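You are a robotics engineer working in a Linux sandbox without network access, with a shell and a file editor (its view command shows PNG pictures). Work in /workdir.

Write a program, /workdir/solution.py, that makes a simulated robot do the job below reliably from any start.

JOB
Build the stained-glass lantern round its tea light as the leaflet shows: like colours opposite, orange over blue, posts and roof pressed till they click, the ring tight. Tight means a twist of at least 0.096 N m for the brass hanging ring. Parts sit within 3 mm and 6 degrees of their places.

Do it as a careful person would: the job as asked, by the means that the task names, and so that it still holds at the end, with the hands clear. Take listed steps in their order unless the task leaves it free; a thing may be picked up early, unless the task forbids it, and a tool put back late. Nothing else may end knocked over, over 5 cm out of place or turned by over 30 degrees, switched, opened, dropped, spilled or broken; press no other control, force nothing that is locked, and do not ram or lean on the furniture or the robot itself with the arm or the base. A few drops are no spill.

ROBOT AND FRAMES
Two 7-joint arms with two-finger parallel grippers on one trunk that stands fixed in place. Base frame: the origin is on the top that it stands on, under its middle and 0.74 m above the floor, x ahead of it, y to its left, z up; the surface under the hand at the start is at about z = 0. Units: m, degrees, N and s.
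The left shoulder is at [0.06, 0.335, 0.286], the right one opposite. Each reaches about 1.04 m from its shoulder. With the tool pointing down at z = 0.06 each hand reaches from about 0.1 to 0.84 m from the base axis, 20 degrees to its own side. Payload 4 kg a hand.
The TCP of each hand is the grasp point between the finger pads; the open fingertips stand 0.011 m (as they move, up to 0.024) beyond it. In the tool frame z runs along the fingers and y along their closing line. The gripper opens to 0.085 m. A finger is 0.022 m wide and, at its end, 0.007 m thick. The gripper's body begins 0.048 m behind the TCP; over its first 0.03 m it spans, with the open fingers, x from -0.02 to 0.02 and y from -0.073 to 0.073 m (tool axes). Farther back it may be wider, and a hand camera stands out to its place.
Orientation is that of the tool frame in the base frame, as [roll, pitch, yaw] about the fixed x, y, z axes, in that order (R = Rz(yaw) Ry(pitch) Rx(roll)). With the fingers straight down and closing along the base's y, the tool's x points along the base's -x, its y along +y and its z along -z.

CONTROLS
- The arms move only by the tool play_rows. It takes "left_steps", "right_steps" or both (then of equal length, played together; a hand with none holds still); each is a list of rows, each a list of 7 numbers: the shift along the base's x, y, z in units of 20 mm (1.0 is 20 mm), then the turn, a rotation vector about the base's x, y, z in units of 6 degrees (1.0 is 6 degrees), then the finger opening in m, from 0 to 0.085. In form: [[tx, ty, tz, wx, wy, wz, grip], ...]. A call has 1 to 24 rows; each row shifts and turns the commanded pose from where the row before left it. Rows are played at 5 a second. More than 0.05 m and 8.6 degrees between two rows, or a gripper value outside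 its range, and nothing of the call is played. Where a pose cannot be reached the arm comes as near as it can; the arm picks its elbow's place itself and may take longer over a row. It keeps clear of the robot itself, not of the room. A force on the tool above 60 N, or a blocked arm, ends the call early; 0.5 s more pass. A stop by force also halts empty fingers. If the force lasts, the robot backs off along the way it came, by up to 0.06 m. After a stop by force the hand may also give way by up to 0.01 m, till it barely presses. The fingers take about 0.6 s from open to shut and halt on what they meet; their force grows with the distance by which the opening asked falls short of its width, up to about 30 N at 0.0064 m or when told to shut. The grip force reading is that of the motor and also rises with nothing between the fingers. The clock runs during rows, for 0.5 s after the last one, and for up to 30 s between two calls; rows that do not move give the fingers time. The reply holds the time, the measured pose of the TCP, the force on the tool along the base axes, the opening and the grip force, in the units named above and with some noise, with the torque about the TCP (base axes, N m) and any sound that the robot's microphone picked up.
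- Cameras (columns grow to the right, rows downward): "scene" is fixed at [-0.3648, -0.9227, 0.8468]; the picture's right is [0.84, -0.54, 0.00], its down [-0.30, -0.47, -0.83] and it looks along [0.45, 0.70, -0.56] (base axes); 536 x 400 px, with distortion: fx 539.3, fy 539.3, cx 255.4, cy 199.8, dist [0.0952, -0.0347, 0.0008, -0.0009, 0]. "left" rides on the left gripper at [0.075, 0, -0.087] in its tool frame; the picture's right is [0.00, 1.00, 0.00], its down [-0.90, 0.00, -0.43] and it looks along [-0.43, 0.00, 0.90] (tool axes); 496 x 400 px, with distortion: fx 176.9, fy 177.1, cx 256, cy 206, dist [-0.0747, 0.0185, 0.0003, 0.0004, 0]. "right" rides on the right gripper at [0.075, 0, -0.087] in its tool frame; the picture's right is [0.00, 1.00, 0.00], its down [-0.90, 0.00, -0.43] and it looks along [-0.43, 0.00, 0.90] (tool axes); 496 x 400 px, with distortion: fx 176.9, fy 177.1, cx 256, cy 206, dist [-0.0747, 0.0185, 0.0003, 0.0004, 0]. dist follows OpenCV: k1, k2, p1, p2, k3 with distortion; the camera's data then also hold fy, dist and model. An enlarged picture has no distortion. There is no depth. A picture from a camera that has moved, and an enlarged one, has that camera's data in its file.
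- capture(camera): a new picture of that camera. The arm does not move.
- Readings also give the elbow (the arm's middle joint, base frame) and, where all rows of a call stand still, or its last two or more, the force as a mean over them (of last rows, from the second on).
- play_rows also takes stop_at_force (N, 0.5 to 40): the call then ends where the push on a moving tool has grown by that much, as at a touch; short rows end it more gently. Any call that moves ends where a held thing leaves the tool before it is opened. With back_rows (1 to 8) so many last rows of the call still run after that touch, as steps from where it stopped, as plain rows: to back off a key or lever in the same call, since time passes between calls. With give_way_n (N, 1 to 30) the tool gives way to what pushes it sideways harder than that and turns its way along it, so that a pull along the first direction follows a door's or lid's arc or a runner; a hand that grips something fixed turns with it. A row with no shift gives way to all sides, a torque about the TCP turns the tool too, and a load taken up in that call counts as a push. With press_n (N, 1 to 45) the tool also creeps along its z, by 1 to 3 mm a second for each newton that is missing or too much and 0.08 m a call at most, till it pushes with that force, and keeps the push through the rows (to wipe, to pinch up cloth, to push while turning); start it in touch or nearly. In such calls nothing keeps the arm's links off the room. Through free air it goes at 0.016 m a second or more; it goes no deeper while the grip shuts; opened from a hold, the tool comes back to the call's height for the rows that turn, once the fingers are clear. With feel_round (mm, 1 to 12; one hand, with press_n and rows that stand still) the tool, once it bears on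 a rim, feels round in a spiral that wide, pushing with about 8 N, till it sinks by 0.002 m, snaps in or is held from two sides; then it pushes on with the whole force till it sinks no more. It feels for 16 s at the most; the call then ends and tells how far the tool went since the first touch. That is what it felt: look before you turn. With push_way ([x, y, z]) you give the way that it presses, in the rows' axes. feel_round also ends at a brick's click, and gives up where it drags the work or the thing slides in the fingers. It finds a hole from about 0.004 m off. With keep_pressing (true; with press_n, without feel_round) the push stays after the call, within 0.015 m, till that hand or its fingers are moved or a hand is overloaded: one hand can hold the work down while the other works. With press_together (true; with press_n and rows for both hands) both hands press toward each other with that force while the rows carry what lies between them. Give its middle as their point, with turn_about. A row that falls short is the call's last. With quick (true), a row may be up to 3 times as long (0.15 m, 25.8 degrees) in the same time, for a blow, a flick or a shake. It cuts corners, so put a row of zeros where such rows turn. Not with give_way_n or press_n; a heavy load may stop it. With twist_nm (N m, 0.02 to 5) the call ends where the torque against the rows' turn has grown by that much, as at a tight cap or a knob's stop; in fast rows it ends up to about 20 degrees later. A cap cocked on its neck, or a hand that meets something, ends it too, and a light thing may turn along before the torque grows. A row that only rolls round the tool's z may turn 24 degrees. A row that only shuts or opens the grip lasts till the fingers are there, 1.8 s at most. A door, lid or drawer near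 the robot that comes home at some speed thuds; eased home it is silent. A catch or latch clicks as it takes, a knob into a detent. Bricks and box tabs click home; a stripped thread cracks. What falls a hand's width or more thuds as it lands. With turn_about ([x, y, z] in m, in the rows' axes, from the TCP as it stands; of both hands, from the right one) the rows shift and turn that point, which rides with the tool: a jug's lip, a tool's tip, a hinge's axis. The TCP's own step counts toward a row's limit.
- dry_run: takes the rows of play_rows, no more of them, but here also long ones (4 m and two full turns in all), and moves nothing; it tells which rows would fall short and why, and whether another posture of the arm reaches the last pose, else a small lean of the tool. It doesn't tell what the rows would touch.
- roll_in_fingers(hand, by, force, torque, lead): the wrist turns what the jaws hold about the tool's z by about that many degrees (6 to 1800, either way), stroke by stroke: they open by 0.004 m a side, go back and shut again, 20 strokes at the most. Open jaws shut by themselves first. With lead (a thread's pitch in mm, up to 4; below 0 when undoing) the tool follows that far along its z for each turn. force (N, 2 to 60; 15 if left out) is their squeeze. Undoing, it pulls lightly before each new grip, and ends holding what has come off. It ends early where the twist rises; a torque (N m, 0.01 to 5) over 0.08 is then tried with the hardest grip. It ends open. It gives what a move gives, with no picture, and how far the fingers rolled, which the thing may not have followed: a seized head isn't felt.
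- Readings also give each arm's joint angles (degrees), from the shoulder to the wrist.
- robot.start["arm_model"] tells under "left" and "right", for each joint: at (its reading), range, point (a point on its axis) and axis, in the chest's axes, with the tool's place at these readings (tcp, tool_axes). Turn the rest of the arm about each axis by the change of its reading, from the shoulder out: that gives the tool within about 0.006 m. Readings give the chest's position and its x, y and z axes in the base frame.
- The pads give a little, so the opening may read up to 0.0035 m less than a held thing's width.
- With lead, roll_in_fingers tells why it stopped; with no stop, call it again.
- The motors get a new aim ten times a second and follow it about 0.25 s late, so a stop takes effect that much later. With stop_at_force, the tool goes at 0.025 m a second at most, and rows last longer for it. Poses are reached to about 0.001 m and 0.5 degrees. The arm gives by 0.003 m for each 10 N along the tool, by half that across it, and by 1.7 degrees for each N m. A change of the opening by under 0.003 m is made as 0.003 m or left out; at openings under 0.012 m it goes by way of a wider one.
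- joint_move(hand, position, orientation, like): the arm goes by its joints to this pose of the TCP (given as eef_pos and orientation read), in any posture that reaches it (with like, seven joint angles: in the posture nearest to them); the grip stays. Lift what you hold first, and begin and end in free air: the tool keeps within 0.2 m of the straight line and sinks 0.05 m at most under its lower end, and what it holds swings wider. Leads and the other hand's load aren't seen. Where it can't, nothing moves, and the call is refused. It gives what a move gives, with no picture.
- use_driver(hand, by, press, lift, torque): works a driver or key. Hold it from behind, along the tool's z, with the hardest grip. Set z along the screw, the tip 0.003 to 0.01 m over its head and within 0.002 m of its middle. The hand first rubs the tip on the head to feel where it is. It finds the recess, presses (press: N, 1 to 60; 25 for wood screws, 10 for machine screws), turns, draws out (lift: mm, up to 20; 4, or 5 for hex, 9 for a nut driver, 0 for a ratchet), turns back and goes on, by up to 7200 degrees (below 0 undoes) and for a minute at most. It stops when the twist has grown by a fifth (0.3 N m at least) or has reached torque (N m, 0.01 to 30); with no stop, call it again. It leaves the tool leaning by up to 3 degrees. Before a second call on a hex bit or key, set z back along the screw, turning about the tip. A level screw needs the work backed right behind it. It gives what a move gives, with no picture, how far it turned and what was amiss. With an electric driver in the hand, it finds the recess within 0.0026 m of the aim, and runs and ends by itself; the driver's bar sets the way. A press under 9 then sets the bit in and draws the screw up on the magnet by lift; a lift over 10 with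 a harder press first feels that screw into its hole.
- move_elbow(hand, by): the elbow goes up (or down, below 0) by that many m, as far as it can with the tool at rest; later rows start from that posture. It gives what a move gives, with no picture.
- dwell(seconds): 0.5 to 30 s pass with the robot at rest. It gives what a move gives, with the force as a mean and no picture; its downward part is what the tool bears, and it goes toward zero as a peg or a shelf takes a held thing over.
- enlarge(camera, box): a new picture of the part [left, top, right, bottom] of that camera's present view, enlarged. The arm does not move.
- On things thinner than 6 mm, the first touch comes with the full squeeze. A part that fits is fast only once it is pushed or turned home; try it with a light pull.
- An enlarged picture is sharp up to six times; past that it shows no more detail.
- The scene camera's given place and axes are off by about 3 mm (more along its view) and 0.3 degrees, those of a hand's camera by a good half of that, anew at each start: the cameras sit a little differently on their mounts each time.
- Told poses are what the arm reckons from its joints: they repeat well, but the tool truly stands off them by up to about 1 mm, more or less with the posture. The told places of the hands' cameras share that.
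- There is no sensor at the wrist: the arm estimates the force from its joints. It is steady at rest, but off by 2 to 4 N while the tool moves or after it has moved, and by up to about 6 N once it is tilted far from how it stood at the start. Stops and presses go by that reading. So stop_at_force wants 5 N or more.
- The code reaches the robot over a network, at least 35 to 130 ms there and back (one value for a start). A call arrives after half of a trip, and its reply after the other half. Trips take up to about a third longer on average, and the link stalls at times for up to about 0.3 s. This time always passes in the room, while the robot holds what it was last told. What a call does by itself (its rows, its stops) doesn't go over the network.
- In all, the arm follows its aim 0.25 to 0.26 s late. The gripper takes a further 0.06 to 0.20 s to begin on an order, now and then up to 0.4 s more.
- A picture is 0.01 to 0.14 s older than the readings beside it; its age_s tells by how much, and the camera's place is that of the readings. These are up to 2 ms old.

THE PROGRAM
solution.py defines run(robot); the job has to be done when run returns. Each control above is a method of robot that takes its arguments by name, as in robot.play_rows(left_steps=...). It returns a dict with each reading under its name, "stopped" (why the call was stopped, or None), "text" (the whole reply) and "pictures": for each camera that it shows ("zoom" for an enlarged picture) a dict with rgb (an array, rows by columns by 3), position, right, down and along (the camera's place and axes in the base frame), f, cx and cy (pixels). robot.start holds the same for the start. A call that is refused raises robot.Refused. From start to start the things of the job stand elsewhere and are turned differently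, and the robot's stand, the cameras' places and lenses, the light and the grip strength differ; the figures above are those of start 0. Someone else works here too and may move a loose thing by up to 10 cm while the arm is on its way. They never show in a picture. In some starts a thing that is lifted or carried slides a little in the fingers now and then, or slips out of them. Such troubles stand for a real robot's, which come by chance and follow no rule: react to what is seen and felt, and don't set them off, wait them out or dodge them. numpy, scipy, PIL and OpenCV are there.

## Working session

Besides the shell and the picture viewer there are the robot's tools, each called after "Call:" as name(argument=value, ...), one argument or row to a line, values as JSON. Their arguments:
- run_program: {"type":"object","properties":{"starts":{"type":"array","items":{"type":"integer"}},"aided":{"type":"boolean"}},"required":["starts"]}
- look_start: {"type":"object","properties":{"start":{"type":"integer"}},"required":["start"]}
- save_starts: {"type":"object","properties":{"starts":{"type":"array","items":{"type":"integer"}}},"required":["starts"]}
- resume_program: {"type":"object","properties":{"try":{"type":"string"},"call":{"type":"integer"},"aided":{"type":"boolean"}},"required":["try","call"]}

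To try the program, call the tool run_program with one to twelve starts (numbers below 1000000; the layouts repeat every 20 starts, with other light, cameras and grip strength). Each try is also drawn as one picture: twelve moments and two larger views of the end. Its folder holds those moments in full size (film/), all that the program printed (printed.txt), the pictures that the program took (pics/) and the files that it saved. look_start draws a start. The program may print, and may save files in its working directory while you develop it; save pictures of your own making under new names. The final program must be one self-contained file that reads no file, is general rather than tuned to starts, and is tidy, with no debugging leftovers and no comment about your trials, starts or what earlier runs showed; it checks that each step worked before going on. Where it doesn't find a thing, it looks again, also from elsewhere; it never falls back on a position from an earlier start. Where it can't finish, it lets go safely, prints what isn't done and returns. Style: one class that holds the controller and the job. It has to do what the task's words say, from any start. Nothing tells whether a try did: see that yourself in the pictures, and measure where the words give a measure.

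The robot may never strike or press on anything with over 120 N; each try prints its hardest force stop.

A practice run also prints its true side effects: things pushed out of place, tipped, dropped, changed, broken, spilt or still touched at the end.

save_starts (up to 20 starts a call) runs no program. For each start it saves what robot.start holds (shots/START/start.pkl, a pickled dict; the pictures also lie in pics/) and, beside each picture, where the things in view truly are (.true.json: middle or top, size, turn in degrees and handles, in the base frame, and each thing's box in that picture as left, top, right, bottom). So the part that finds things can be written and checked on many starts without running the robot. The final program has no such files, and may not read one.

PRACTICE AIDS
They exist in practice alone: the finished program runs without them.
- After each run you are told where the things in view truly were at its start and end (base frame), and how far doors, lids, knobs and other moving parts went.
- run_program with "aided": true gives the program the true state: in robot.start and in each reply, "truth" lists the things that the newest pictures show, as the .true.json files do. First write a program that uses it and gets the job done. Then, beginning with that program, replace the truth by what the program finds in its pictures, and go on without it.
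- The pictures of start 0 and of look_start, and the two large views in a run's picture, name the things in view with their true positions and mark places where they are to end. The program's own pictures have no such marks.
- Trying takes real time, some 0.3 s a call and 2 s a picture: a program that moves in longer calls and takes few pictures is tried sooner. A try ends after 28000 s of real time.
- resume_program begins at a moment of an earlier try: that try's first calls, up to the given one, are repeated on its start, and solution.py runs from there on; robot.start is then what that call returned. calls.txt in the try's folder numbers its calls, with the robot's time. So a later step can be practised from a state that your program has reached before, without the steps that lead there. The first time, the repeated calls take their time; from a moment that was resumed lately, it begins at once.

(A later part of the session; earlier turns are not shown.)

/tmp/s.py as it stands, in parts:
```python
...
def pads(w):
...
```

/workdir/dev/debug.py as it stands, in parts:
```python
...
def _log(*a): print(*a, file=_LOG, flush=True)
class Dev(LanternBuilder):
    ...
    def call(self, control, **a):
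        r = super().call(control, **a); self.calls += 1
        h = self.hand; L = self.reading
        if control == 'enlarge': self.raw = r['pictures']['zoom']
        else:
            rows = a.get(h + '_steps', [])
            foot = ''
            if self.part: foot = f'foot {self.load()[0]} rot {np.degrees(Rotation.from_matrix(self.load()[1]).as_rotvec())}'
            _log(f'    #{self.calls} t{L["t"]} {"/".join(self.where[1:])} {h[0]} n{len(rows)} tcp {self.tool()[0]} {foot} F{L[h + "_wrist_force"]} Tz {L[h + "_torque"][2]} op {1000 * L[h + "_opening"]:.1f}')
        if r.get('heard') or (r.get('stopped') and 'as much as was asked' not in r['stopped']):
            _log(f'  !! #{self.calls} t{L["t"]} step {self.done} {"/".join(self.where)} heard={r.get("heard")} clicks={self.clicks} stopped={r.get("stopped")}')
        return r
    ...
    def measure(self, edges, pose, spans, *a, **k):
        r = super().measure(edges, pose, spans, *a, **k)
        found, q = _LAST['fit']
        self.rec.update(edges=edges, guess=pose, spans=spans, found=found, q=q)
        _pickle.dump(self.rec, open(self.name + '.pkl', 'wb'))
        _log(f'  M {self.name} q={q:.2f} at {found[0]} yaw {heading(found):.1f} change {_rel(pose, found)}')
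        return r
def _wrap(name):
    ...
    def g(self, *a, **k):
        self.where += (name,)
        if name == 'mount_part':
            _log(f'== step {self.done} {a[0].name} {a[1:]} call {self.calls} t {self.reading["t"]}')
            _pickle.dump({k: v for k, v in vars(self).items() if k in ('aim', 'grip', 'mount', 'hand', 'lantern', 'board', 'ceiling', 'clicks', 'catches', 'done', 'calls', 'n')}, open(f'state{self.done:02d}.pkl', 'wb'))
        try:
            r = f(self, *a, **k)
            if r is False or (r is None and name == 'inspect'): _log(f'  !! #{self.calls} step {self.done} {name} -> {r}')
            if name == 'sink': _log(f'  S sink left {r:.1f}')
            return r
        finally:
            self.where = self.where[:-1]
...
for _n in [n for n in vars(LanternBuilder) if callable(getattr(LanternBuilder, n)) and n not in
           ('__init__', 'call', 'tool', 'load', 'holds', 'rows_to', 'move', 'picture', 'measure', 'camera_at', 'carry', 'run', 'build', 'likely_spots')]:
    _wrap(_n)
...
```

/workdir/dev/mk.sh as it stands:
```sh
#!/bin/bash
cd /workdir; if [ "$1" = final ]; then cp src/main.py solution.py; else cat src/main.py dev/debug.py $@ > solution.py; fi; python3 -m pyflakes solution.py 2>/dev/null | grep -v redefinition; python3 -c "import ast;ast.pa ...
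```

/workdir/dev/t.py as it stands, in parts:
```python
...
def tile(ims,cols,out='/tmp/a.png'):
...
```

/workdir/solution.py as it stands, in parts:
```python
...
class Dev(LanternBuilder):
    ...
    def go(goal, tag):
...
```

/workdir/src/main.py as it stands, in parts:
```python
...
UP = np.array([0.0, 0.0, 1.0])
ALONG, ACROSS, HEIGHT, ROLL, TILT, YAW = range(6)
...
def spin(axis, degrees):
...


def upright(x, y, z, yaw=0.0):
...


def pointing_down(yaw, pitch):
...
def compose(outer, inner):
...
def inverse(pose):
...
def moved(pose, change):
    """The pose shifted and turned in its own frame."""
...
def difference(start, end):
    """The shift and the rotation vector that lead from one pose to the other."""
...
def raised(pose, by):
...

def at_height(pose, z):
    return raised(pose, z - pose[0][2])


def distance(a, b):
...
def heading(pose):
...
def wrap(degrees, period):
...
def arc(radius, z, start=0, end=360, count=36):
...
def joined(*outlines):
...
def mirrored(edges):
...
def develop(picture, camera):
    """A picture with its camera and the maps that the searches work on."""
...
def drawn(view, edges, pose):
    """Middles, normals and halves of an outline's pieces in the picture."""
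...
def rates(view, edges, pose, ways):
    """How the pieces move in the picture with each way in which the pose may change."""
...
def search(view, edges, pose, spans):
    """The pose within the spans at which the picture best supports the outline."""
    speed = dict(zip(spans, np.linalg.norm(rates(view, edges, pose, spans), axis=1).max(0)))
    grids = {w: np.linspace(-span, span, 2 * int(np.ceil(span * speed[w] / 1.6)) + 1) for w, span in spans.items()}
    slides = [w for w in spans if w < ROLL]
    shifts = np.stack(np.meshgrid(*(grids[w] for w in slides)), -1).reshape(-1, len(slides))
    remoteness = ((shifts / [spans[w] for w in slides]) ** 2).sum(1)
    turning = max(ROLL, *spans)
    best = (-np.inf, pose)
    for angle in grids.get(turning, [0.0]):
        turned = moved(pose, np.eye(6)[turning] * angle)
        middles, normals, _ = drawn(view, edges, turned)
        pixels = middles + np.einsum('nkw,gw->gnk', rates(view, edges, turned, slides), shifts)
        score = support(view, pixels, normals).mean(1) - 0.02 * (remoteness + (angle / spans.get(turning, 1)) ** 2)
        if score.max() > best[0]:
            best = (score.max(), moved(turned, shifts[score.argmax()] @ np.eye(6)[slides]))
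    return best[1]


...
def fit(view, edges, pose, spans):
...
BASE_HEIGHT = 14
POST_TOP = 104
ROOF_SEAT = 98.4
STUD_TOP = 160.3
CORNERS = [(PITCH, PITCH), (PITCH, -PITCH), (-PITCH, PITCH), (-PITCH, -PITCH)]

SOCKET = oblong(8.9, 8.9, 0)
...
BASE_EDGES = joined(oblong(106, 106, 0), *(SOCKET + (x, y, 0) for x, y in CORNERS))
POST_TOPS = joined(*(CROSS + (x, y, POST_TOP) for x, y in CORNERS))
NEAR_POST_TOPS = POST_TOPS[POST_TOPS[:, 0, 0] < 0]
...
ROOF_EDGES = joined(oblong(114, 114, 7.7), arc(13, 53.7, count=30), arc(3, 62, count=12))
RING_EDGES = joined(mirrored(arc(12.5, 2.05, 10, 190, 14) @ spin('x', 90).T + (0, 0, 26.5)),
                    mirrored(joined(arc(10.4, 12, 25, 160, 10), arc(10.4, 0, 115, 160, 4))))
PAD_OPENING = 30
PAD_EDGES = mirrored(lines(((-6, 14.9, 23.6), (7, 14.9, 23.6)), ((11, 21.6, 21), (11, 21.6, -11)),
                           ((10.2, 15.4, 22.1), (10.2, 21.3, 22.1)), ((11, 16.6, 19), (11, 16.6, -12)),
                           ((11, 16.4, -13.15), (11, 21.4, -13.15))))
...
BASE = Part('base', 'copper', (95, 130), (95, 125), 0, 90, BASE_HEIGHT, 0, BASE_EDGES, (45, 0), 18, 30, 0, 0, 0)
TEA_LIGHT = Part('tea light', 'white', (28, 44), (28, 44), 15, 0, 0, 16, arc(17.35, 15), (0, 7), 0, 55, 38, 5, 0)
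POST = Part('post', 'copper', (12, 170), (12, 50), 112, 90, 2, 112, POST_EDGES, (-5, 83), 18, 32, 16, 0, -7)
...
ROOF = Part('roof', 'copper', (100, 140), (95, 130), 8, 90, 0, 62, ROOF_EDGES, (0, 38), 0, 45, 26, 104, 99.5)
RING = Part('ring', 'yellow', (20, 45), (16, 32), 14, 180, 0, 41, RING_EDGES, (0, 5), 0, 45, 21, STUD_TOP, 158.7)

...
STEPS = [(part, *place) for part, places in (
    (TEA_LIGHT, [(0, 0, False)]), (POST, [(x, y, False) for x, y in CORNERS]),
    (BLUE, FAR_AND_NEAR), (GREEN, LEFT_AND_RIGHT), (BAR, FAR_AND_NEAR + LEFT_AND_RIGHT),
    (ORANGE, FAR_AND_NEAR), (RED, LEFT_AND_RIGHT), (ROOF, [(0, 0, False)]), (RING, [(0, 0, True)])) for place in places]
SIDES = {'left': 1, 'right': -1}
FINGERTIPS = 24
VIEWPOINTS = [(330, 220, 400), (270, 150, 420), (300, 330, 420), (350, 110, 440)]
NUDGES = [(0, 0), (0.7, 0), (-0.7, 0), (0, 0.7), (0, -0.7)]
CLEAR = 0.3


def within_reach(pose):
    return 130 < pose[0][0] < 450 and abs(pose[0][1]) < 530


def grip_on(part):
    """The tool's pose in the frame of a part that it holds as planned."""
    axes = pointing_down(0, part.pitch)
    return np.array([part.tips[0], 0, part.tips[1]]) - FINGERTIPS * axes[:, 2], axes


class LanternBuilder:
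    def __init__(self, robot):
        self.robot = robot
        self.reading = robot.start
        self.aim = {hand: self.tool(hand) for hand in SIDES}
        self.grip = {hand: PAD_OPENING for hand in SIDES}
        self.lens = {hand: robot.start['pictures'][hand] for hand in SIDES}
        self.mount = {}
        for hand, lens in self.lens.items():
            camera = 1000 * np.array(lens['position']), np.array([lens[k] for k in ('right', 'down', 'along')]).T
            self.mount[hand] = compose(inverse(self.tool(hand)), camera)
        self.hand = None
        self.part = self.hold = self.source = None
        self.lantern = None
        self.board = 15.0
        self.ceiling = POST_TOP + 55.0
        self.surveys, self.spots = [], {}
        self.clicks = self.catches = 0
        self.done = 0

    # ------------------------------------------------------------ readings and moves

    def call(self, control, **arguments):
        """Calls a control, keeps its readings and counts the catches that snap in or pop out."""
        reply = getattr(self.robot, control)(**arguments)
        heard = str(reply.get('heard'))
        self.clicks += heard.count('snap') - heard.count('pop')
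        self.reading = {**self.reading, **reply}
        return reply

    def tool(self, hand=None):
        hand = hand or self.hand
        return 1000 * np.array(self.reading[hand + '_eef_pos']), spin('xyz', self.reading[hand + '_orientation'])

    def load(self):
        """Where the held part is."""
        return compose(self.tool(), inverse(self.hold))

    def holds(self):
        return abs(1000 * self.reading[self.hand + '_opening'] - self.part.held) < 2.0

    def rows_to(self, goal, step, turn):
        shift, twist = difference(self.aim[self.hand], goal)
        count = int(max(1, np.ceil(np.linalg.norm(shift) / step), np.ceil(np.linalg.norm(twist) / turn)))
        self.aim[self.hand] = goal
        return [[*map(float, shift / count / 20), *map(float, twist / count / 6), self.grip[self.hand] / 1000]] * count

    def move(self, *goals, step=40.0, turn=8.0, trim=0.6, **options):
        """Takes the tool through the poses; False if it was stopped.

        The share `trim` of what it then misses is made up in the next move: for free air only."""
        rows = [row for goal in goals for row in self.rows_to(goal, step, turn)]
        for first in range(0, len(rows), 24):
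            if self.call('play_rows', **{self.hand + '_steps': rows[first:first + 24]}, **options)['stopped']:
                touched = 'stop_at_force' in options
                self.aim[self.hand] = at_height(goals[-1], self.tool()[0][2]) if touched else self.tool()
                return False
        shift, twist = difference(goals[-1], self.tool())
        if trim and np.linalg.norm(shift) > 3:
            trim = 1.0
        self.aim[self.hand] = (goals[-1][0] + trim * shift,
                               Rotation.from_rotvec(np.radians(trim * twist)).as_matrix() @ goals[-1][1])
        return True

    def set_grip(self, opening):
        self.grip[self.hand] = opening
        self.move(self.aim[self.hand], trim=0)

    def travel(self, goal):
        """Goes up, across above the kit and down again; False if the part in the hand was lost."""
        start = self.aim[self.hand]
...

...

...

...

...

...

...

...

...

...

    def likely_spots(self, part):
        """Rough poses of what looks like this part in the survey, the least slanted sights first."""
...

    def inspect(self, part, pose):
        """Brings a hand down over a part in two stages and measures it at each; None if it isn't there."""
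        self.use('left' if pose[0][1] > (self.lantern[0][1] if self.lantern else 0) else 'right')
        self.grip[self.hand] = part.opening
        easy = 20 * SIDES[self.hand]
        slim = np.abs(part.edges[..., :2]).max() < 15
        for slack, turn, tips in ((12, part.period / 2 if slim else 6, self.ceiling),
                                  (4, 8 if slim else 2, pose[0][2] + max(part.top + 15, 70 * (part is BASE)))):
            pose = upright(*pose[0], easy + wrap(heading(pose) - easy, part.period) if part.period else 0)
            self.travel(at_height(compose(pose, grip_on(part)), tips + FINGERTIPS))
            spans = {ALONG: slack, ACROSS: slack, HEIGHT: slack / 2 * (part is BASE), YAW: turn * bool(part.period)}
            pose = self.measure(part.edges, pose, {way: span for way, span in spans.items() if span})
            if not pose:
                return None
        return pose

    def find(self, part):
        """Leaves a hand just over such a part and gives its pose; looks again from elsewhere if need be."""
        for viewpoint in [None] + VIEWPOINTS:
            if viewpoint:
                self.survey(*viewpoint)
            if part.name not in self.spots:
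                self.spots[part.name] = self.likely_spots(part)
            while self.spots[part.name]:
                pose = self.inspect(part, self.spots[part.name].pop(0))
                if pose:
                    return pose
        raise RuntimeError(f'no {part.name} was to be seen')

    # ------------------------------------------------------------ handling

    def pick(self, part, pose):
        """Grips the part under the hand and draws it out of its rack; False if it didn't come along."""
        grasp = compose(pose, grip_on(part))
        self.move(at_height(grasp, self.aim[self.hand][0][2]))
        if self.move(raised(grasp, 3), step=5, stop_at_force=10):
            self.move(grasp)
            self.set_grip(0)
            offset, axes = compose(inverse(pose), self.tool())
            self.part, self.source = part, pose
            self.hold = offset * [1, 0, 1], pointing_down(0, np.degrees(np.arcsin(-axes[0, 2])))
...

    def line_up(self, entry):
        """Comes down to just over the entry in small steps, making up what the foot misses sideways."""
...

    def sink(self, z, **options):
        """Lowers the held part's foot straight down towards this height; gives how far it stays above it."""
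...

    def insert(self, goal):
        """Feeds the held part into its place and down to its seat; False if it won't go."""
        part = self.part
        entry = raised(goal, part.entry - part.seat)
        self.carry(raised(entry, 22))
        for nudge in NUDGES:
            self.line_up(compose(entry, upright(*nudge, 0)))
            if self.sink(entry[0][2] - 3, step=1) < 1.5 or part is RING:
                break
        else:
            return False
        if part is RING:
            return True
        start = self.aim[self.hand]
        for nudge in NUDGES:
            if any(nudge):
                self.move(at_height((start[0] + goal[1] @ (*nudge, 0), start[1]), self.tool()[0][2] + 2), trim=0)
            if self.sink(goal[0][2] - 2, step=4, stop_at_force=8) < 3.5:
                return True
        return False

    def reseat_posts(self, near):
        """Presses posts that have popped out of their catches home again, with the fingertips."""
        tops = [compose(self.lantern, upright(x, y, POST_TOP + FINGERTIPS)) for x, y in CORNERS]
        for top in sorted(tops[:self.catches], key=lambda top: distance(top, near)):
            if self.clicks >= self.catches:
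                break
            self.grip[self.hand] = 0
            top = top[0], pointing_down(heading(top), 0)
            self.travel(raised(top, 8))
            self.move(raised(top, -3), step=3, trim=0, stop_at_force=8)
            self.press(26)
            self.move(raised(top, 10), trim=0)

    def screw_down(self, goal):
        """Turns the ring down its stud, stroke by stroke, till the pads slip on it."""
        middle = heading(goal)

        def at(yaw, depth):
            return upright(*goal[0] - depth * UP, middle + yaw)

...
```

View /tmp/a.png

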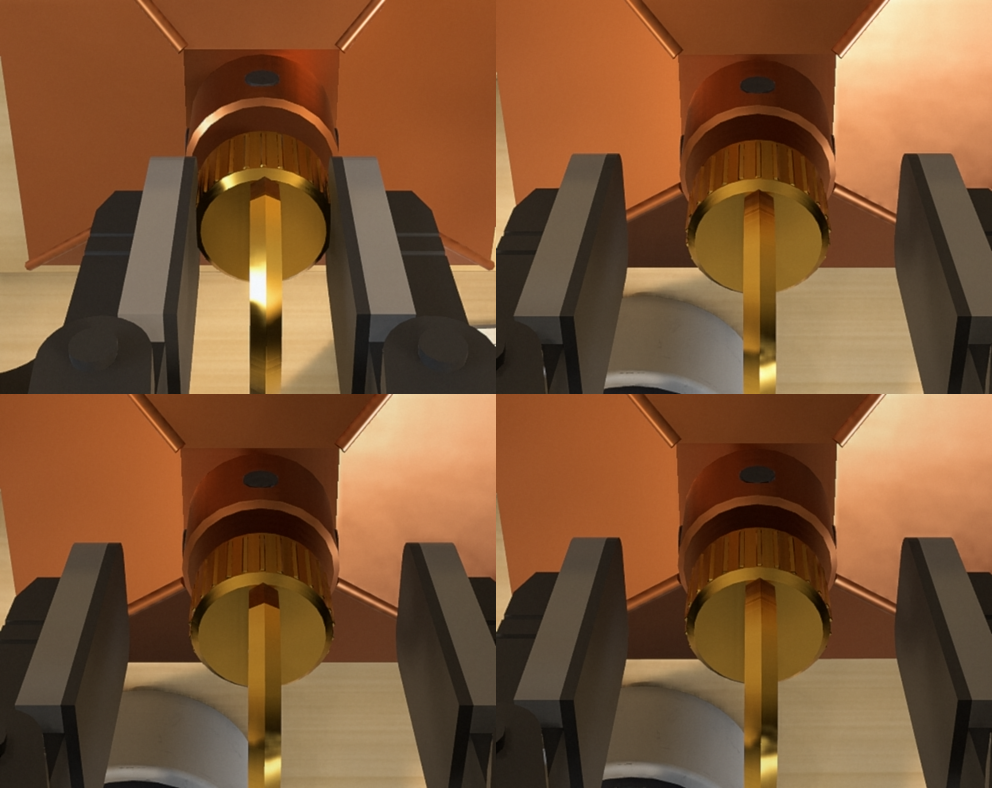

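```bash
cd /workdir; cp src/main.py src/main_v1.py; python3 - <<'E'
s=open('/workdir/src/main.py').read()
head=s[:s.index('class LanternBuilder:')]
head=head.replace('''RING_EDGES = joined(mirrored(arc(12.5, 2.05, 10, 190, 14) @ spin('x', 90).T + (0, 0, 26.5)),
                    mirrored(joined(arc(10.4, 12, 25, 160, 10), arc(10.4, 0, 115, 160, 4))))''','''LOOP_EDGES = mirrored(arc(12.5, 2.05, 10, 190, 14) @ spin('x', 90).T + (0, 0, 26.5))
RING_EDGES = joined(LOOP_EDGES, mirrored(joined(arc(10.4, 12, 25, 160, 10), arc(10.4, 0, 115, 160, 4))))''')
head=head.replace("STUD_TOP = 160.3\n","").replace("45, 21, STUD_TOP, 158.7)","45, 21, 160.3, 158.7)")
head=head.replace("CLEAR = 0.3\n","CLEAR = 0.3\nTHREAD_PITCH = 1.0\nRING_STEP = 45\nRING_LEAD = 25\n")
body='''class LanternBuilder:
    def __init__(self, robot):
        self.robot = robot
        self.reading = robot.start
        self.aim = {hand: self.tool(hand) for hand in SIDES}
        self.grip = {hand: PAD_OPENING for hand in SIDES}
        self.lens = {hand: robot.start['pictures'][hand] for hand in SIDES}
        self.mount = {}
        for hand, lens in self.lens.items():
            camera = 1000 * np.array(lens['position']), np.array([lens[k] for k in ('right', 'down', 'along')]).T
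            self.mount[hand] = compose(inverse(self.tool(hand)), camera)
        self.hand = None
        self.part = self.hold = self.source = None
        self.illusion = 0.0
        self.lantern = None
        self.board = 15.0
        self.ceiling = POST_TOP + 55.0
        self.surveys, self.spots = [], {}
        self.clicks = self.catches = 0
        self.done = 0

    # ------------------------------------------------------------ readings and moves

    def call(self, control, **arguments):
        """Calls a control, keeps its readings and counts the catches that snap in or pop out."""
        reply = getattr(self.robot, control)(**arguments)
        heard = str(reply.get('heard'))
        self.clicks += heard.count('snap') - heard.count('pop')
        self.reading = {**self.reading, **reply}
        return reply

    def tool(self, hand=None):
        hand = hand or self.hand
        return 1000 * np.array(self.reading[hand + '_eef_pos']), spin('xyz', self.reading[hand + '_orientation'])

    def load(self):
        """Where the held part is."""
        return compose(self.tool(), inverse(self.hold))

    def lost(self):
        """Whether the part that should be in the hand is not."""
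        return bool(self.part) and abs(1000 * self.reading[self.hand + '_opening'] - self.part.held) > 2.0

    def rows_to(self, goal, step, turn):
        shift, twist = difference(self.aim[self.hand], goal)
        count = int(max(1, np.ceil(np.linalg.norm(shift) / step), np.ceil(np.linalg.norm(twist) / turn)))
        self.aim[self.hand] = goal
        return [[*map(float, shift / count / 20), *map(float, twist / count / 6), self.grip[self.hand] / 1000]] * count

    def move(self, *goals, step=40.0, turn=8.0, trim=0.6, **options):
        """Takes the tool through the poses; False if it was stopped. It stays put once it has lost its part.

        The share `trim` of what it then misses is made up in the next move: for free air only."""
        if self.lost():
            return False
        rows = [row for goal in goals for row in self.rows_to(goal, step, turn)]
        for first in range(0, len(rows), 24):
            if self.call('play_rows', **{self.hand + '_steps': rows[first:first + 24]}, **options)['stopped']:
                touched = 'stop_at_force' in options
                self.aim[self.hand] = at_height(goals[-1], self.tool()[0][2]) if touched else self.tool()
                return False
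        shift, twist = difference(goals[-1], self.tool())
        if trim and np.linalg.norm(shift) > 3:
            trim = 1.0
        self.aim[self.hand] = (goals[-1][0] + trim * shift,
                               Rotation.from_rotvec(np.radians(trim * twist)).as_matrix() @ goals[-1][1])
        return True

    def set_grip(self, opening):
        self.grip[self.hand] = opening
        self.move(self.aim[self.hand], trim=0)

    def fly(self, goal):
        """Goes up, across above the kit and down again; False if it didn't get there."""
        start = self.aim[self.hand]
        level = max(goal[0][2], self.ceiling + (self.hold[0][2] if self.part else FINGERTIPS))
        way = [at_height(start, level)] * 2 * int(start[0][2] < level - 10) + [at_height(goal, level)] * 2
        way = way * int(distance(start, goal) > 15) + [goal] * 2
        return self.move(*way) and np.linalg.norm(self.tool()[0] - goal[0]) < 10

    def wound_up(self):
        """Whether the upper arm has tipped over backwards, a posture that soon runs into the joints' ends."""
        return self.reading[self.hand + '_joint angles'][1] < 0

    def park(self):
        """Takes the hand aside, and there brings a wound-up arm back to its first posture."""
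        hand = self.hand
        aside = np.array([360.0, 320 * SIDES[hand], 310]), pointing_down(0, 0)
        if (not self.fly(aside) or self.wound_up()) and not self.lost():
            self.call('joint_move', hand=hand, position=(aside[0] / 1000).tolist(),
                      orientation=Rotation.from_matrix(aside[1]).as_euler('xyz', degrees=True).tolist(),
                      like=self.robot.start[hand + '_joint angles'])
            self.aim[hand] = self.tool()

    def travel(self, goal):
        """Flies to the goal, by way of the parking place if the arm's posture is a poor one."""
        if self.fly(goal) and (self.part or not self.wound_up()):
            return
        self.park()
        if not self.fly(goal) and not self.lost():
            raise RuntimeError(f'the {self.hand} hand was held up on its way')

    def use(self, hand):
        """Makes this the working hand, with the other one out of its way."""
        if self.hand not in (hand, None):
            self.park()
        self.hand = hand

    def press(self, limit):
        """Pushes straight down, harder and harder, till it clicks or the limit is reached, and eases off."""
        clicks = self.clicks
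        for _ in range(14):
            self.move(raised(self.aim[self.hand], -1.3), trim=0)
            if self.clicks > clicks or self.reading[self.hand + '_wrist_force'][2] > limit:
                break
        self.ease_off()

    def ease_off(self):
        self.move(at_height(self.aim[self.hand], self.tool()[0][2]), trim=0)

    def prod(self, spot, limit):
        """Presses on a spot with the shut fingertips; gives the height at which they came to rest."""
        self.grip[self.hand] = 0
        touch = spot[0] + FINGERTIPS * UP, pointing_down(heading(spot), 0)
        self.travel(raised(touch, 8))
        self.move(raised(touch, -3), step=2, trim=0, stop_at_force=8)
        self.press(limit)
        height = self.aim[self.hand][0][2] - FINGERTIPS
        self.move(raised(touch, 10), trim=0)
        return height

    # ------------------------------------------------------------ seeing

    def picture(self, box):
        picture = self.call('enlarge', camera=self.hand, box=[int(edge) for edge in box])['pictures']['zoom']
        return develop(picture, compose(self.tool(), self.mount[self.hand]))

    def close_up(self, edges, pose, slack):
        """A picture of where an outline should be, with some room round it."""
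        lens = self.lens[self.hand]
        size = np.array(lens['rgb'].shape[1::-1])
        whole = {'camera': compose(self.tool(), self.mount[self.hand]), 'f': lens['f'],
                 'centre': np.array([lens['cx'], lens['cy']])}
        pixels = joined(*(drawn(whole, edges + (i * slack, i * slack, 0), pose)[0] for i in (-1, 1)))
        low, high = np.clip([pixels.min(0), pixels.max(0)], 0, size)
        half = (size - 1) / 2 * np.clip(((high - low) / size).max(), 1 / 6, 1)
        middle = np.clip((low + high) / 2, half, size - 1 - half)
        return self.picture([*(middle - half), *(middle + half)])

    def measure(self, edges, pose, spans, view=None):
        """Fits an outline in a picture, a new close one unless one is given; None if it isn't there."""
        found, clarity = fit(view or self.close_up(edges, pose, spans[ALONG] + 5), edges, pose, spans)
        return found if clarity > CLEAR else None

    def camera_at(self, place, axes):
        return place - axes @ self.mount[self.hand][0], axes

    def shift_camera(self, by):
        self.mount[self.hand] = self.mount[self.hand][0] + by, self.mount[self.hand][1]

    def calibrate(self):
        """Corrects the camera's place on its mount by where it sees the finger pads."""
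        for _ in range(3):
            seen = self.measure(PAD_EDGES, self.tool(), {ALONG: 4, ACROSS: 4, HEIGHT: 6})
            if seen:
                self.shift_camera(-compose(inverse(self.tool()), seen)[0])
                return
            self.travel(raised(self.aim[self.hand], 30))
        raise RuntimeError(f'the {self.hand} camera does not show the fingers')

    def feel_base(self, guess):
        """Measures the base and touches it; the height felt settles how far the camera is from the pads."""
        base = self.inspect(BASE, guess)
        if not base:
            raise RuntimeError(f'the {self.hand} camera does not show the base')
        to_pads = PAD_EDGES.mean((0, 1)) - self.mount[self.hand][0]
        way = self.tool()[1] @ to_pads
        share = (self.prod(compose(base, upright(38, 0, 0)), 8) - base[0][2]) / way[2]
        self.shift_camera(share * to_pads)
        return base[0] + share * way, base[1]

    def both_hands(self):
        """Makes each hand the working one in turn."""
        for hand in sorted(SIDES, key=lambda name: name != self.hand):
            self.use(hand)
            yield hand

    def survey(self, x, y, z):
        """Each hand takes a picture of its half of the bench."""
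        first = not self.surveys
        self.surveys, self.spots = [], {}
        for hand in self.both_hands():
            self.grip[hand] = PAD_OPENING
            self.travel(self.camera_at(np.array([x, y * SIDES[hand], z], float), pointing_down(0, 25)))
            if first:
                self.calibrate()
            lens = self.lens[hand]
            self.surveys.append(self.picture(np.tile([lens['cx'], lens['cy']], 2)
                                             + lens['f'] * np.array([-0.85, -0.82, 0.85, 0.54])))

'''
old=s[s.index('    def likely_spots(self, part):'):s.index('    def inspect(self, part, pose):')]
body+=old
body+='''    def inspect(self, part, pose):
        """Brings the hand down over a part in two stages and measures it at each; None if it isn't there."""
        self.grip[self.hand] = part.opening
        easy = 20 * SIDES[self.hand]
        slim = np.abs(part.edges[..., :2]).max() < 15
        for slack, turn, tips in ((12, part.period / 2 if slim else 6, self.ceiling),
                                  (4, 8 if slim else 2, pose[0][2] + max(part.top + 15, 70 * (part is BASE)))):
            pose = upright(*pose[0], easy + wrap(heading(pose) - easy, part.period) if part.period else 0)
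            self.travel(at_height(compose(pose, grip_on(part)), tips + FINGERTIPS))
            spans = {ALONG: slack, ACROSS: slack, HEIGHT: slack / 2 * (part is BASE), YAW: turn * bool(part.period)}
            pose = self.measure(part.edges, pose, {way: span for way, span in spans.items() if span})
            if not pose:
                return None
        return pose

    def find(self, part):
        """Leaves a hand just over such a part and gives its pose; looks again from elsewhere if need be."""
        for viewpoint in [None] + VIEWPOINTS:
            if viewpoint:
                self.survey(*viewpoint)
            if part.name not in self.spots:
                self.spots[part.name] = self.likely_spots(part)
            while self.spots[part.name]:
                spot = self.spots[part.name].pop(0)
                self.use('left' if spot[0][1] > (self.lantern[0][1] if self.lantern else 0) else 'right')
                pose = self.inspect(part, spot)
                if pose:
                    return pose
        raise RuntimeError(f'no {part.name} was to be seen')

    def check_hold(self, fresh=False):
        """Measures where the part sits in the fingers.

        A fresh grip has a known height, so what it seems to be off by then is taken off later on."""
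        edges, load = self.part.edges, self.load()
        view = self.close_up(edges, load, 10)
        seen = self.measure(edges, raised(load, self.illusion), {ALONG: 4, ACROSS: 1.5, HEIGHT: 8}, view)
        rise = seen[0][2] - load[0][2] - self.illusion if seen else 0.0
        if fresh:
            self.illusion += rise
        elif abs(rise) > 1.2:
            load = raised(load, rise)
        seen = self.measure(edges, load, {ALONG: 4, ACROSS: 1.5}, view)
        self.hold = compose(inverse(seen or load), self.tool())

    def sight(self, x, y, yaw, rise):
        """With the camera straight over the part's place, measures the lantern there; False if it isn't seen."""
        part = self.part
        mark, spans = POST_TOPS, {ALONG: 4, ACROSS: 4, YAW: 1.5}
        if part is TEA_LIGHT:
            mark = BASE_EDGES
        elif part is POST:
            mark, spans = SOCKET + (x, y, 0), {ALONG: 4, ACROSS: 4}
        elif part is ROOF:
            mark = NEAR_POST_TOPS
        elif part is RING:
            mark, spans = ROOF_EDGES + (0, 0, ROOF_SEAT), {ALONG: 4, ACROSS: 4}
        middle = compose(self.lantern, upright(x, y, 0))[0] if part is POST else self.lantern[0]
        hover = compose(compose(self.lantern, upright(x, y, part.entry + HOVER + rise, yaw)), self.hold)
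        self.travel(at_height(self.camera_at(middle, hover[1]), hover[0][2]))
        seen = not self.lost() and self.measure(mark, self.lantern, spans)
        self.lantern = seen or self.lantern
        return bool(seen)

    def in_place(self, part, goal):
        """Whether a picture shows the part at its goal; looks again from higher up if not."""
        for rise in (0, 30, 60):
            if rise:
                self.move(raised(self.aim[self.hand], 30))
            seen = self.measure(part.edges, goal, {ALONG: 5, ACROSS: 5})
            if seen and distance(seen, goal) < 3:
                return True
        return False

    # ------------------------------------------------------------ handling

    def pick(self, part, pose):
        """Grips the part under the hand and draws it out of its rack; False if it didn't come along."""
        grasp = compose(pose, grip_on(part))
        self.move(at_height(grasp, self.aim[self.hand][0][2]))
        if self.move(raised(grasp, 3), step=5, stop_at_force=10):
            self.move(grasp)
            self.set_grip(0)
            offset, axes = compose(inverse(pose), self.tool())
            self.part, self.source, self.illusion = part, pose, 0.0
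            self.hold = offset * [1, 0, 1], pointing_down(0, np.degrees(np.arcsin(-axes[0, 2])))
            if not self.lost():
                self.check_hold(fresh=True)
            if self.move(raised(self.aim[self.hand], 25), step=5) and not self.lost():
                return True
        self.let_go(part)
        return False

    def let_go(self, part):
        self.part = None
        self.set_grip(part.opening)
        self.move(raised(self.aim[self.hand], part.top - part.tips[1] + 12), step=8)

    def put_back(self):
        """Sets the held part down where it came from."""
        self.travel(compose(raised(self.source, 30), self.hold))
        self.line_up(raised(self.source, 12))
        self.sink(self.source[0][2] - 1, step=2, stop_at_force=8)
        self.ease_off()
        self.let_go(self.part)

    def carry(self, pose, **options):
        return self.move(compose(pose, self.hold), **options)

'''
body+=s[s.index('    def line_up(self, entry):'):s.index('    def insert(self, goal):')]
body+='''    def insert(self, goal):
        """Feeds the held part into its place and down to its seat; False if it won't go."""
        part = self.part
        depth = part.entry - part.seat
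        entry = raised(goal, depth)
        self.carry(raised(entry, HOVER))
        if not self.lost():
            self.check_hold()
        for nudge in NUDGES:
            self.line_up(compose(entry, upright(*nudge, 0)))
            if self.sink(entry[0][2] - 3, step=1) < 1.5 or part is RING:
                break
        else:
            return False
        start = self.aim[self.hand]
        for nudge in NUDGES:
            if any(nudge):
                self.move(at_height((start[0] + goal[1] @ (*nudge, 0), start[1]), self.tool()[0][2] + 2), trim=0)
            if self.sink(goal[0][2] - 2, step=4, stop_at_force=8) < np.clip(depth / 3, 3.5, 10) or part is RING:
                return True
        return False

    def secure(self, goal):
        """Makes the seated part fast in the way that it takes; False if it didn't catch."""
        if self.part is RING:
            return self.start_thread(goal)
        if self.part not in (POST, ROOF):
            self.ease_off()
            return True
        clicks = self.clicks
        self.press(32 if self.part is POST else 40)
        self.catches += self.clicks > clicks
        return self.clicks > clicks

    def reseat_posts(self, near):
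        """Presses posts that have popped out of their catches home again."""
        tops = [compose(self.lantern, upright(x, y, POST_TOP)) for x, y in CORNERS[:self.catches]]
        for top in sorted(tops, key=lambda top: distance(top, near)):
            if self.clicks < self.catches:
                self.prod(top, 26)

    def start_thread(self, goal):
        """Gives the ring half a turn under a light push; True if a light pull then finds it fast."""
        foot = at_height(goal, self.load()[0][2] - 1.2)
        self.move(*(compose(screwed(foot, -turn), self.hold) for turn in (0, 90, 180)), trim=0)
        height = self.tool()[0][2]
        self.move(at_height(self.aim[self.hand], height + 2.5), trim=0)
        fast = self.tool()[0][2] - height < 1.0
        self.ease_off()
        return fast

    def loop_lead(self, guess, span):
        """By how much the ring's loop is turned anticlockwise from the hand."""
        load = self.load()
        seen = self.measure(LOOP_EDGES, compose(load, upright(0, 0, 0, guess)), {ALONG: 3, ACROSS: 1.5, YAW: span})
        return wrap(heading(seen) - heading(load), 180) if seen else None

    def tighten(self, goal):
        """Screws the ring down till the pads, at their hardest grip, slip round on its nut.

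        That takes over twice the twist asked for. The loop must not be jammed against the pads,
        so they grip some way back, and a picture after each step shows whether it has followed."""
        foot = at_height(goal, self.load()[0][2])
        self.part, self.hold = None, grip_on(RING)
        yaw, lead, stalls = -180, 0, 0
        for _ in range(70):
            if lead is None or lead > 12 - RING_LEAD or yaw - RING_STEP < -200:
                self.set_grip(RING.opening)
                lead = self.loop_lead(0, 60) if lead is None else lead
                if lead is None:
                    raise RuntimeError('the ring was not to be seen on its stud')
                turns = np.linspace(yaw, wrap(yaw + lead + RING_LEAD + 65, 180) - 65, 3)
                self.move(*(compose(compose(foot, upright(0, 0, 0, turn)), self.hold) for turn in turns), turn=22)
                self.set_grip(0)
                yaw, lead = turns[-1], -RING_LEAD
            yaw -= RING_STEP
            foot = raised(foot, -THREAD_PITCH * RING_STEP / 360)
            self.move(compose(compose(foot, upright(0, 0, 0, yaw)), self.hold), turn=15, trim=0)
            before, lead = lead, self.loop_lead(lead + RING_STEP / 2, 35)
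            stalls = stalls + 1 if lead is not None and lead - before > RING_STEP * 2 / 3 else 0
            if stalls == 2:
                return
        raise RuntimeError('the ring did not get tight')

    def place(self, x, y, across):
        """Takes the held part to its place and makes it fast there; gives that place, or None if it was lost."""
        part = self.part
        yaw = 90 * SIDES[self.hand] * across + 90 * (part is RING)
        for rise in (0, 15, 30, 8):
            if self.sight(x, y, yaw, rise):
                goal = compose(self.lantern, upright(x, y, part.seat, yaw))
                if self.insert(goal) and self.secure(goal) and not self.lost():
                    return goal
                self.sink(goal[0][2] + part.entry - part.seat + HOVER, step=5)
            if self.lost():
                return None
        raise RuntimeError(f'the {part.name} would not go into its place')

    def mount_part(self, part, x, y, across):
        for _ in range(4):
            goal = self.pick(part, self.find(part)) and self.place(x, y, across)
            if goal:
                break
            if self.part:
                self.let_go(part)
            self.spots[part.name] = []
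        else:
            raise RuntimeError(f'the {part.name} could not be kept in the fingers')
        if part is RING:
            self.tighten(goal)
        self.let_go(part)
        self.ceiling = max(self.ceiling, goal[0][2] + part.top + 25)
        if part is not RING and not self.in_place(part, goal):
            raise RuntimeError(f'the {part.name} is not to be seen in its place')
        if part not in (ROOF, RING):
            self.reseat_posts(goal)
        if self.clicks < self.catches:
            raise RuntimeError('a catch has come open')

    def build(self):
        base = self.find(BASE)
        for _ in self.both_hands():
            base = self.feel_base(base)
        self.lantern = upright(*base[0], wrap(heading(base), 90))
        self.board = base[0][2] - BASE_HEIGHT
        self.ceiling = base[0][2] + POST_TOP + 25
        for step in STEPS:
            self.mount_part(*step)
            self.done += 1

    def withdraw(self):
        if self.part:
            self.put_back()
        elif self.grip.get(self.hand) == 0:
            self.let_go(RING)
        self.use(None)

    def run(self):
        for stage in (self.build, self.withdraw):
            try:
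                stage()
            except (RuntimeError, self.robot.Refused) as trouble:
                print(f'Stopped: {trouble}.')
        missing = ', '.join(step[0].name for step in STEPS[self.done:])
        print(f'Not done: {missing}.' if missing else 'The lantern is built.')


def run(robot):
    LanternBuilder(robot).run()
'''
head=head.replace("CLEAR = 0.3\n","HOVER = 22\nCLEAR = 0.3\n")
head=head.replace('''def grip_on(part):''','''def screwed(pose, turn):
    """The pose turned anticlockwise about its z, and raised as the ring's thread would raise it."""
    return compose(pose, upright(0, 0, THREAD_PITCH * turn / 360, turn))


def grip_on(part):''')
open('/workdir/src/main.py','w').write(head+body)
E
python3 - <<'E'
s=open('/workdir/dev/debug.py').read()
s=s.replace("""op {1000 * L[h + "_opening"]:.1f}')""","""op {1000 * L[h + "_opening"]:.1f} J {np.round(L[h + "_joint angles"]).astype(int)}')""")
s=s.replace("""        self.rec.update(edges=edges, guess=pose, spans=spans, found=found, q=q)
""","""        self.rec.update(edges=edges, guess=pose, spans=spans, found=found, q=q)
        self.rec.setdefault('fits', []).append((edges, pose, spans, found, q))
""")
s=s.replace("'holds', 'rows_to'","'lost', 'wound_up', 'fly', 'close_up', 'shift_camera', 'both_hands', 'rows_to'")
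s=s.replace("if name == 'sink':","if name in ('prod', 'loop_lead'): _log(f'  R {name} {r}')\n            if name == 'sink':")
open('/workdir/dev/debug.py','w').write(s)
E
dev/mk.sh; cat runs/012_start0/solution.py | tail -45; cat runs/009_start0/printed.txt | tail -12 | cut -c1-200; grep -n "SAVE\|def ring_on\|def ring" -A25 dev/e7.py | head -80
```

```text
        s.aim[h] = (p + k * (mp - p), Rot.from_rotvec(k * Rot.from_matrix(mR @ R.T).as_rotvec()).as_matrix() @ R)
        return s.last
    def T(s, name, near):
        T = [t for t in s.last.get('truth', []) if name in t['name']]
        if not T: return None
        t = min(T, key=lambda t: np.linalg.norm(np.array(t['centre']) - near))
        return t['centre'], t['yaw'], t['tilt']
    def fine(s, h, p, R):
        """arrive at p from above in 1 mm steps"""
        for rnd in range(4):
            for dz in ([4, 3, 2, 1, 0] if rnd == 0 else [2, 1, 0]):
                s.go(h, p + Z * dz * 1e-3, R)
            e = s.pose(h)[0] - p
            if np.hypot(*e[:2]) < 0.0003: break
        print('   fine', rnd, np.round(e * 1000, 1))
    def shot(s, h, P, half, name):
        s.go(h, tail=0, k=0.3)
        p, R = s.pose(h)
        cam = p + R @ [0.075, 0, -0.087]
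        pic = {'position': cam, 'right': R[:, 1], 'down': R @ [-0.9018, 0, -0.4322], 'along': R @ [-0.4322, 0, 0.9018], 'f': 176.9, 'cx': 256, 'cy': 206, 'dist': [-0.0747, 0.0185]}
        return s.zoom_at(h, pic, P, half, name)
def log(d, h, tag=''):
    L = d.last
    print(tag, 't', L['t'], np.round(np.array(L[h + '_eef_pos']) * 1000, 1), L[h + '_orientation'], 'F', L[h + '_wrist_force'], 'T', L[h + '_torque'], 'op', L[h + '_opening'], 'q7', L[h + '_joint angles'][6], L.get('heard') or '', (L['stopped'] or '')[:40])
def side(d, name):
    h = 'right'
    p, R = d.pose(h)
    pic = {'position': p + R @ [0.075, 0, -0.087], 'right': R[:, 1], 'down': R @ [-0.9018, 0, -0.4322], 'along': R @ [-0.4322, 0, 0.9018], 'f': 176.9, 'cx': 256, 'cy': 206, 'dist': [-0.0747, 0.0185]}
    d.zoom_at(h, pic, [0.231, -0.05, 0.19], 33, name)
def run(robot):
    d = Mot(robot); h = 'left'
    d.grip[h] = 0.0; d.grip['right'] = 0.045
    d.go('right', [0.33, -0.2, 0.2], Rot.from_euler('x', 75, degrees=True).as_matrix() @ down(0, 0), grip=0.06); log(d, 'right')
    log(d, h, 'start'); side(d, 'v0')
    z = 0.2155
    d.go(h, [0.231, -0.05, z], k=0); log(d, h, 'touch')
    for stroke in range(14):
        d.rows(h, [[0, 0, -0.75 / 12 / 20, 0, 0, -2.5, 0]] * 12, twist_nm=0.3); log(d, h, 'turn')
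        side(d, f'v{stroke + 1}')
        if d.last['stopped'] or d.last.get('heard'): break
        d.rows(h, [[0, 0, 0, 0, 0, 0, 0.042]] + [[0, 0, 0, 0, 0, 3.75, 0.042]] * 8 + [[0, 0, 0, 0, 0, 0, 0.0]]); log(d, h, 'regrip')
    for i in range(25):
        d.rows(h, [[0, 0, 0, 0, 0, -0.25 if i < 15 else -1.0, 0]] + [[0] * 7] * 2); log(d, h, 'step')
        if d.last.get('heard') or abs(d.last[h + '_torque'][2]) > 1.5: break
    side(d, 'end')
shut t 255.9 [320.1 280.1  44.3] [179.8, -0.1, -90.0] F [0.1, 0.9, -1.2] T [0.14, -0.05, -0.11] op 0.0209 q7 48.5 
lift t 257.9 [320.1 279.3 229.8] [179.8, -0.1, -89.9] F [-0.4, 1.7, -1.1] T [-0.19, -0.08, 0.09] op 0.0209 q7 78.8 
 t 261.1 [231.3 -50.3 229.2] [-180.0, 0.1, -0.3] F [0.9, 2.0, 0.6] T [0.0, 0.03, -0.08] op 0.0209 q7 -67.2 
 t 263.5 [230.5 -49.8 217. ] [-180.0, 0.1, -0.3] F [-1.5, 3.4, 5.1] T [-0.1, 0.34, 0.13] op 0.0209 q7 -67.4 
MARK
ring t 265.1 [230.5 -49.7 217. ] [-180.0, 0.1, -0.3] F [-2.3, 2.4, 6.9] T [-0.06, 0.36, 0.13] op 0.0209 q7 -67.3 
turn t 267.2 [230.5 -49.7 216.8] [180.0, 0.0, -60.2] F [-3.4, 2.2, 3.9] T [0.01, 0.01, -0.17] op 0.0209 q7 -13.0 

turn t 268.1 [230.4 -49.7 216.8] [-179.9, 0.0, -62.0] F [-0.7, 2.4, -1.3] T [-0.01, -0.06, -0.22] op 0.0209 q7 -11.4 
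topped in row 1 (left hand): the torque grew by the amount asked; the commanded pose is now the measured one
turn t 269.0 [230.4 -49.7 216.8] [-179.9, -0.1, -66.5] F [0.6, 1.6, -0.3] T [-0.11, 0.33, -0.02] op 0.0209 q7 -7.5 
topped in row 1 (left hand): the torque grew by the amount asked; the commanded pose is now the measured one
```

```bash
cd /workdir; python3 - <<'E'
s=open('/workdir/src/main.py').read()
a=s.index("        foot = at_height(goal, self.load()[0][2])\n        self.part, self.hold = None")
b=s.index("    def place(self, x, y, across):")
s=s[:a]+'''        foot = at_height(turned(goal, -180), self.load()[0][2])
        self.part, self.hold = None, grip_on(RING)
        yaw, lead, stalls = -180, 0, 0
        for _ in range(70):
            if lead is None or lead > 12 - RING_LEAD or yaw - RING_STEP < -200:
                self.set_grip(RING.opening)
                lead = self.loop_lead(0, 60) if lead is None else lead
                if lead is None:
                    raise RuntimeError('the ring was not to be seen on its stud')
                back = wrap(yaw + lead + RING_LEAD + 65, 180) - 65 - yaw
                self.carry(foot, turned(foot, back / 2), turned(foot, back), turn=22)
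                self.set_grip(0)
                foot, yaw, lead = turned(foot, back), yaw + back, -RING_LEAD
            self.carry(foot, screwed(foot, RING_STEP), turn=16, trim=0)
            foot, yaw = screwed(foot, RING_STEP), yaw - RING_STEP
            before, lead = lead, self.loop_lead(lead + RING_STEP / 2, 35)
            stalls = stalls + 1 if lead is not None and lead - before > RING_STEP * 2 / 3 else 0
            if stalls == 2:
                return
        raise RuntimeError('the ring did not get tight')

'''+s[b:]
s=s.replace('''def screwed(pose, turn):
    """The pose turned anticlockwise about its z, and raised as the ring's thread would raise it."""
    return compose(pose, upright(0, 0, THREAD_PITCH * turn / 360, turn))
''','''def screwed(pose, degrees):
    """The pose turned clockwise and lowered as the ring's thread would lower it."""
    return raised(turned(pose, -degrees), -THREAD_PITCH * degrees / 360)
''')
s=s.replace('''def at_height(pose, z):''','''def turned(pose, degrees):
    return pose[0], spin('z', degrees) @ pose[1]


def at_height(pose, z):''')
s=s.replace("        turned = moved(pose, np.eye(6)[turning] * angle)\n        middles, normals, _ = drawn(view, edges, turned)\n        pixels = middles + np.einsum('nkw,gw->gnk', rates(view, edges, turned, slides), shifts)",
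"        trial = moved(pose, np.eye(6)[turning] * angle)\n        middles, normals, _ = drawn(view, edges, trial)\n        pixels = middles + np.einsum('nkw,gw->gnk', rates(view, edges, trial, slides), shifts)")
s=s.replace("moved(turned, shifts[score.argmax()]","moved(trial, shifts[score.argmax()]")
s=s.replace('''    def carry(self, pose, **options):
        return self.move(compose(pose, self.hold), **options)''','''    def carry(self, *poses, **options):
        """Takes the held part through the poses."""
        return self.move(*(compose(pose, self.hold) for pose in poses), **options)''')
s=s.replace("self.move(*(compose(screwed(foot, -turn), self.hold) for turn in (0, 90, 180)), trim=0)","self.carry(foot, screwed(foot, 90), screwed(foot, 180), trim=0)")
s=s.replace("compose(load, upright(0, 0, 0, guess))","turned(load, guess)")
open('/workdir/src/main.py','w').write(s)
E
cat > dev/e11.py <<'E'


def run(robot):
    robot.start['pictures'] = {h: robot.capture(camera=h)['pictures'][h] for h in SIDES}
    d = Dev(robot)
    d.hand = 'left'; d.grip['left'] = 0; d.grip['right'] = 45
    d.lantern = upright(230.5, -50, 29); d.ceiling = 215; d.done = 18; d.clicks = d.catches = 5
    d.part = RING; d.hold = grip_on(RING); d.source = upright(320, 280, 15, 90)
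    try:
        d.check_hold(fresh=True)
        goal = d.place(0, 0, True)
        d.tighten(goal)
        d.let_go(RING)
        print(d.in_place(RING, raised(goal, -6)))
        d.use(None)
    except Exception:
        print(_tb.format_exc())
    print('t', d.reading['t'], 'calls', d.calls, 'pictures', d.n, 'clicks', d.clicks)
E
dev/mk.sh dev/e11.py
```

```text
(no output)
```

Call:
resume_program(
  try="009_start0",
  call=251,
  aided=true,
)

```text
start 0: the program ran to its end; ended at 355 s after 72 calls; force stops 0; side effects: gl ring is still touched; picture: runs/015_start0/film.png
truly, at the start (base frame, m): white tea light middle [0.32, 0.2, 0.023], turned -90.0 degrees; tall blue pane middle [0.213, 0.065, 0.045], turned 0.0 degrees; grey glazing bar middle [0.213, 0.245, 0.028], turned 0.0 degrees; short orange pane middle [0.213, -0.165, 0.035], turned 0.0 degrees; tall blue pane middle [0.213, 0.11, 0.045], turned 0.0 degrees; grey glazing bar middle [0.213, 0.285, 0.028], turned 0.0 degrees; short orange pane middle [0.213, -0.21, 0.035], turned 0.0 degrees; tall green pane middle [0.213, 0.155, 0.045], turned 0.0 degrees; grey glazing bar middle [0.213, 0.325, 0.028], turned 0.0 degrees; short red pane middle [0.213, -0.255, 0.035], turned 0.0 degrees; tall green pane middle [0.213, 0.2, 0.045], turned 0.0 degrees; grey glazing bar middle [0.213, 0.365, 0.028], turned 0.0 degrees; short red pane middle [0.213, -0.3, 0.035], turned 0.0 degrees; grooved lantern post middle [0.273, -0.365, 0.073], turned -90.0 degrees; grooved lantern post middle [0.273, -0.425, 0.073], turned -90.0 degrees; grooved lantern post middle [0.217, -0.365, 0.073], turned -90.0 degrees
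truly, at the end (base frame, m): white tea light middle [0.232, -0.05, 0.037], turned -90.0 degrees; tall blue pane middle [0.213, 0.065, 0.045], turned 0.0 degrees; grey glazing bar middle [0.213, 0.245, 0.028], turned 0.0 degrees; short orange pane middle [0.213, -0.165, 0.035], turned 0.0 degrees; tall blue pane middle [0.213, 0.11, 0.045], turned 0.0 degrees; grey glazing bar middle [0.213, 0.285, 0.028], turned 0.0 degrees; short orange pane middle [0.213, -0.21, 0.035], turned 0.0 degrees; tall green pane middle [0.213, 0.155, 0.045], turned 0.0 degrees; grey glazing bar middle [0.213, 0.325, 0.028], turned 0.0 degrees; short red pane middle [0.213, -0.255, 0.035], turned 0.0 degrees; tall green pane middle [0.213, 0.2, 0.045], turned 0.0 degrees; grey glazing bar middle [0.213, 0.365, 0.028], turned 0.0 degrees; short red pane middle [0.213, -0.3, 0.035], turned 0.0 degrees; grooved lantern post middle [0.273, -0.008, 0.077], turned -90.0 degrees; grooved lantern post middle [0.272, -0.092, 0.077], turned -90.0 degrees; grooved lantern post middle [0.189, -0.008, 0.077], turned -90.0 degrees
Traceback (most recent call last):
  File "solution.py", line 902, in run
    goal = d.place(0, 0, True)
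  File "solution.py", line 874, in g
    r = f(self, *a, **k)
  File "solution.py", line 769, in place
    raise RuntimeError(f'the {part.name} would not go into its place')
RuntimeError: the ring would not go into its place

t 354.7 calls 70 pictures 9 clicks 5
```

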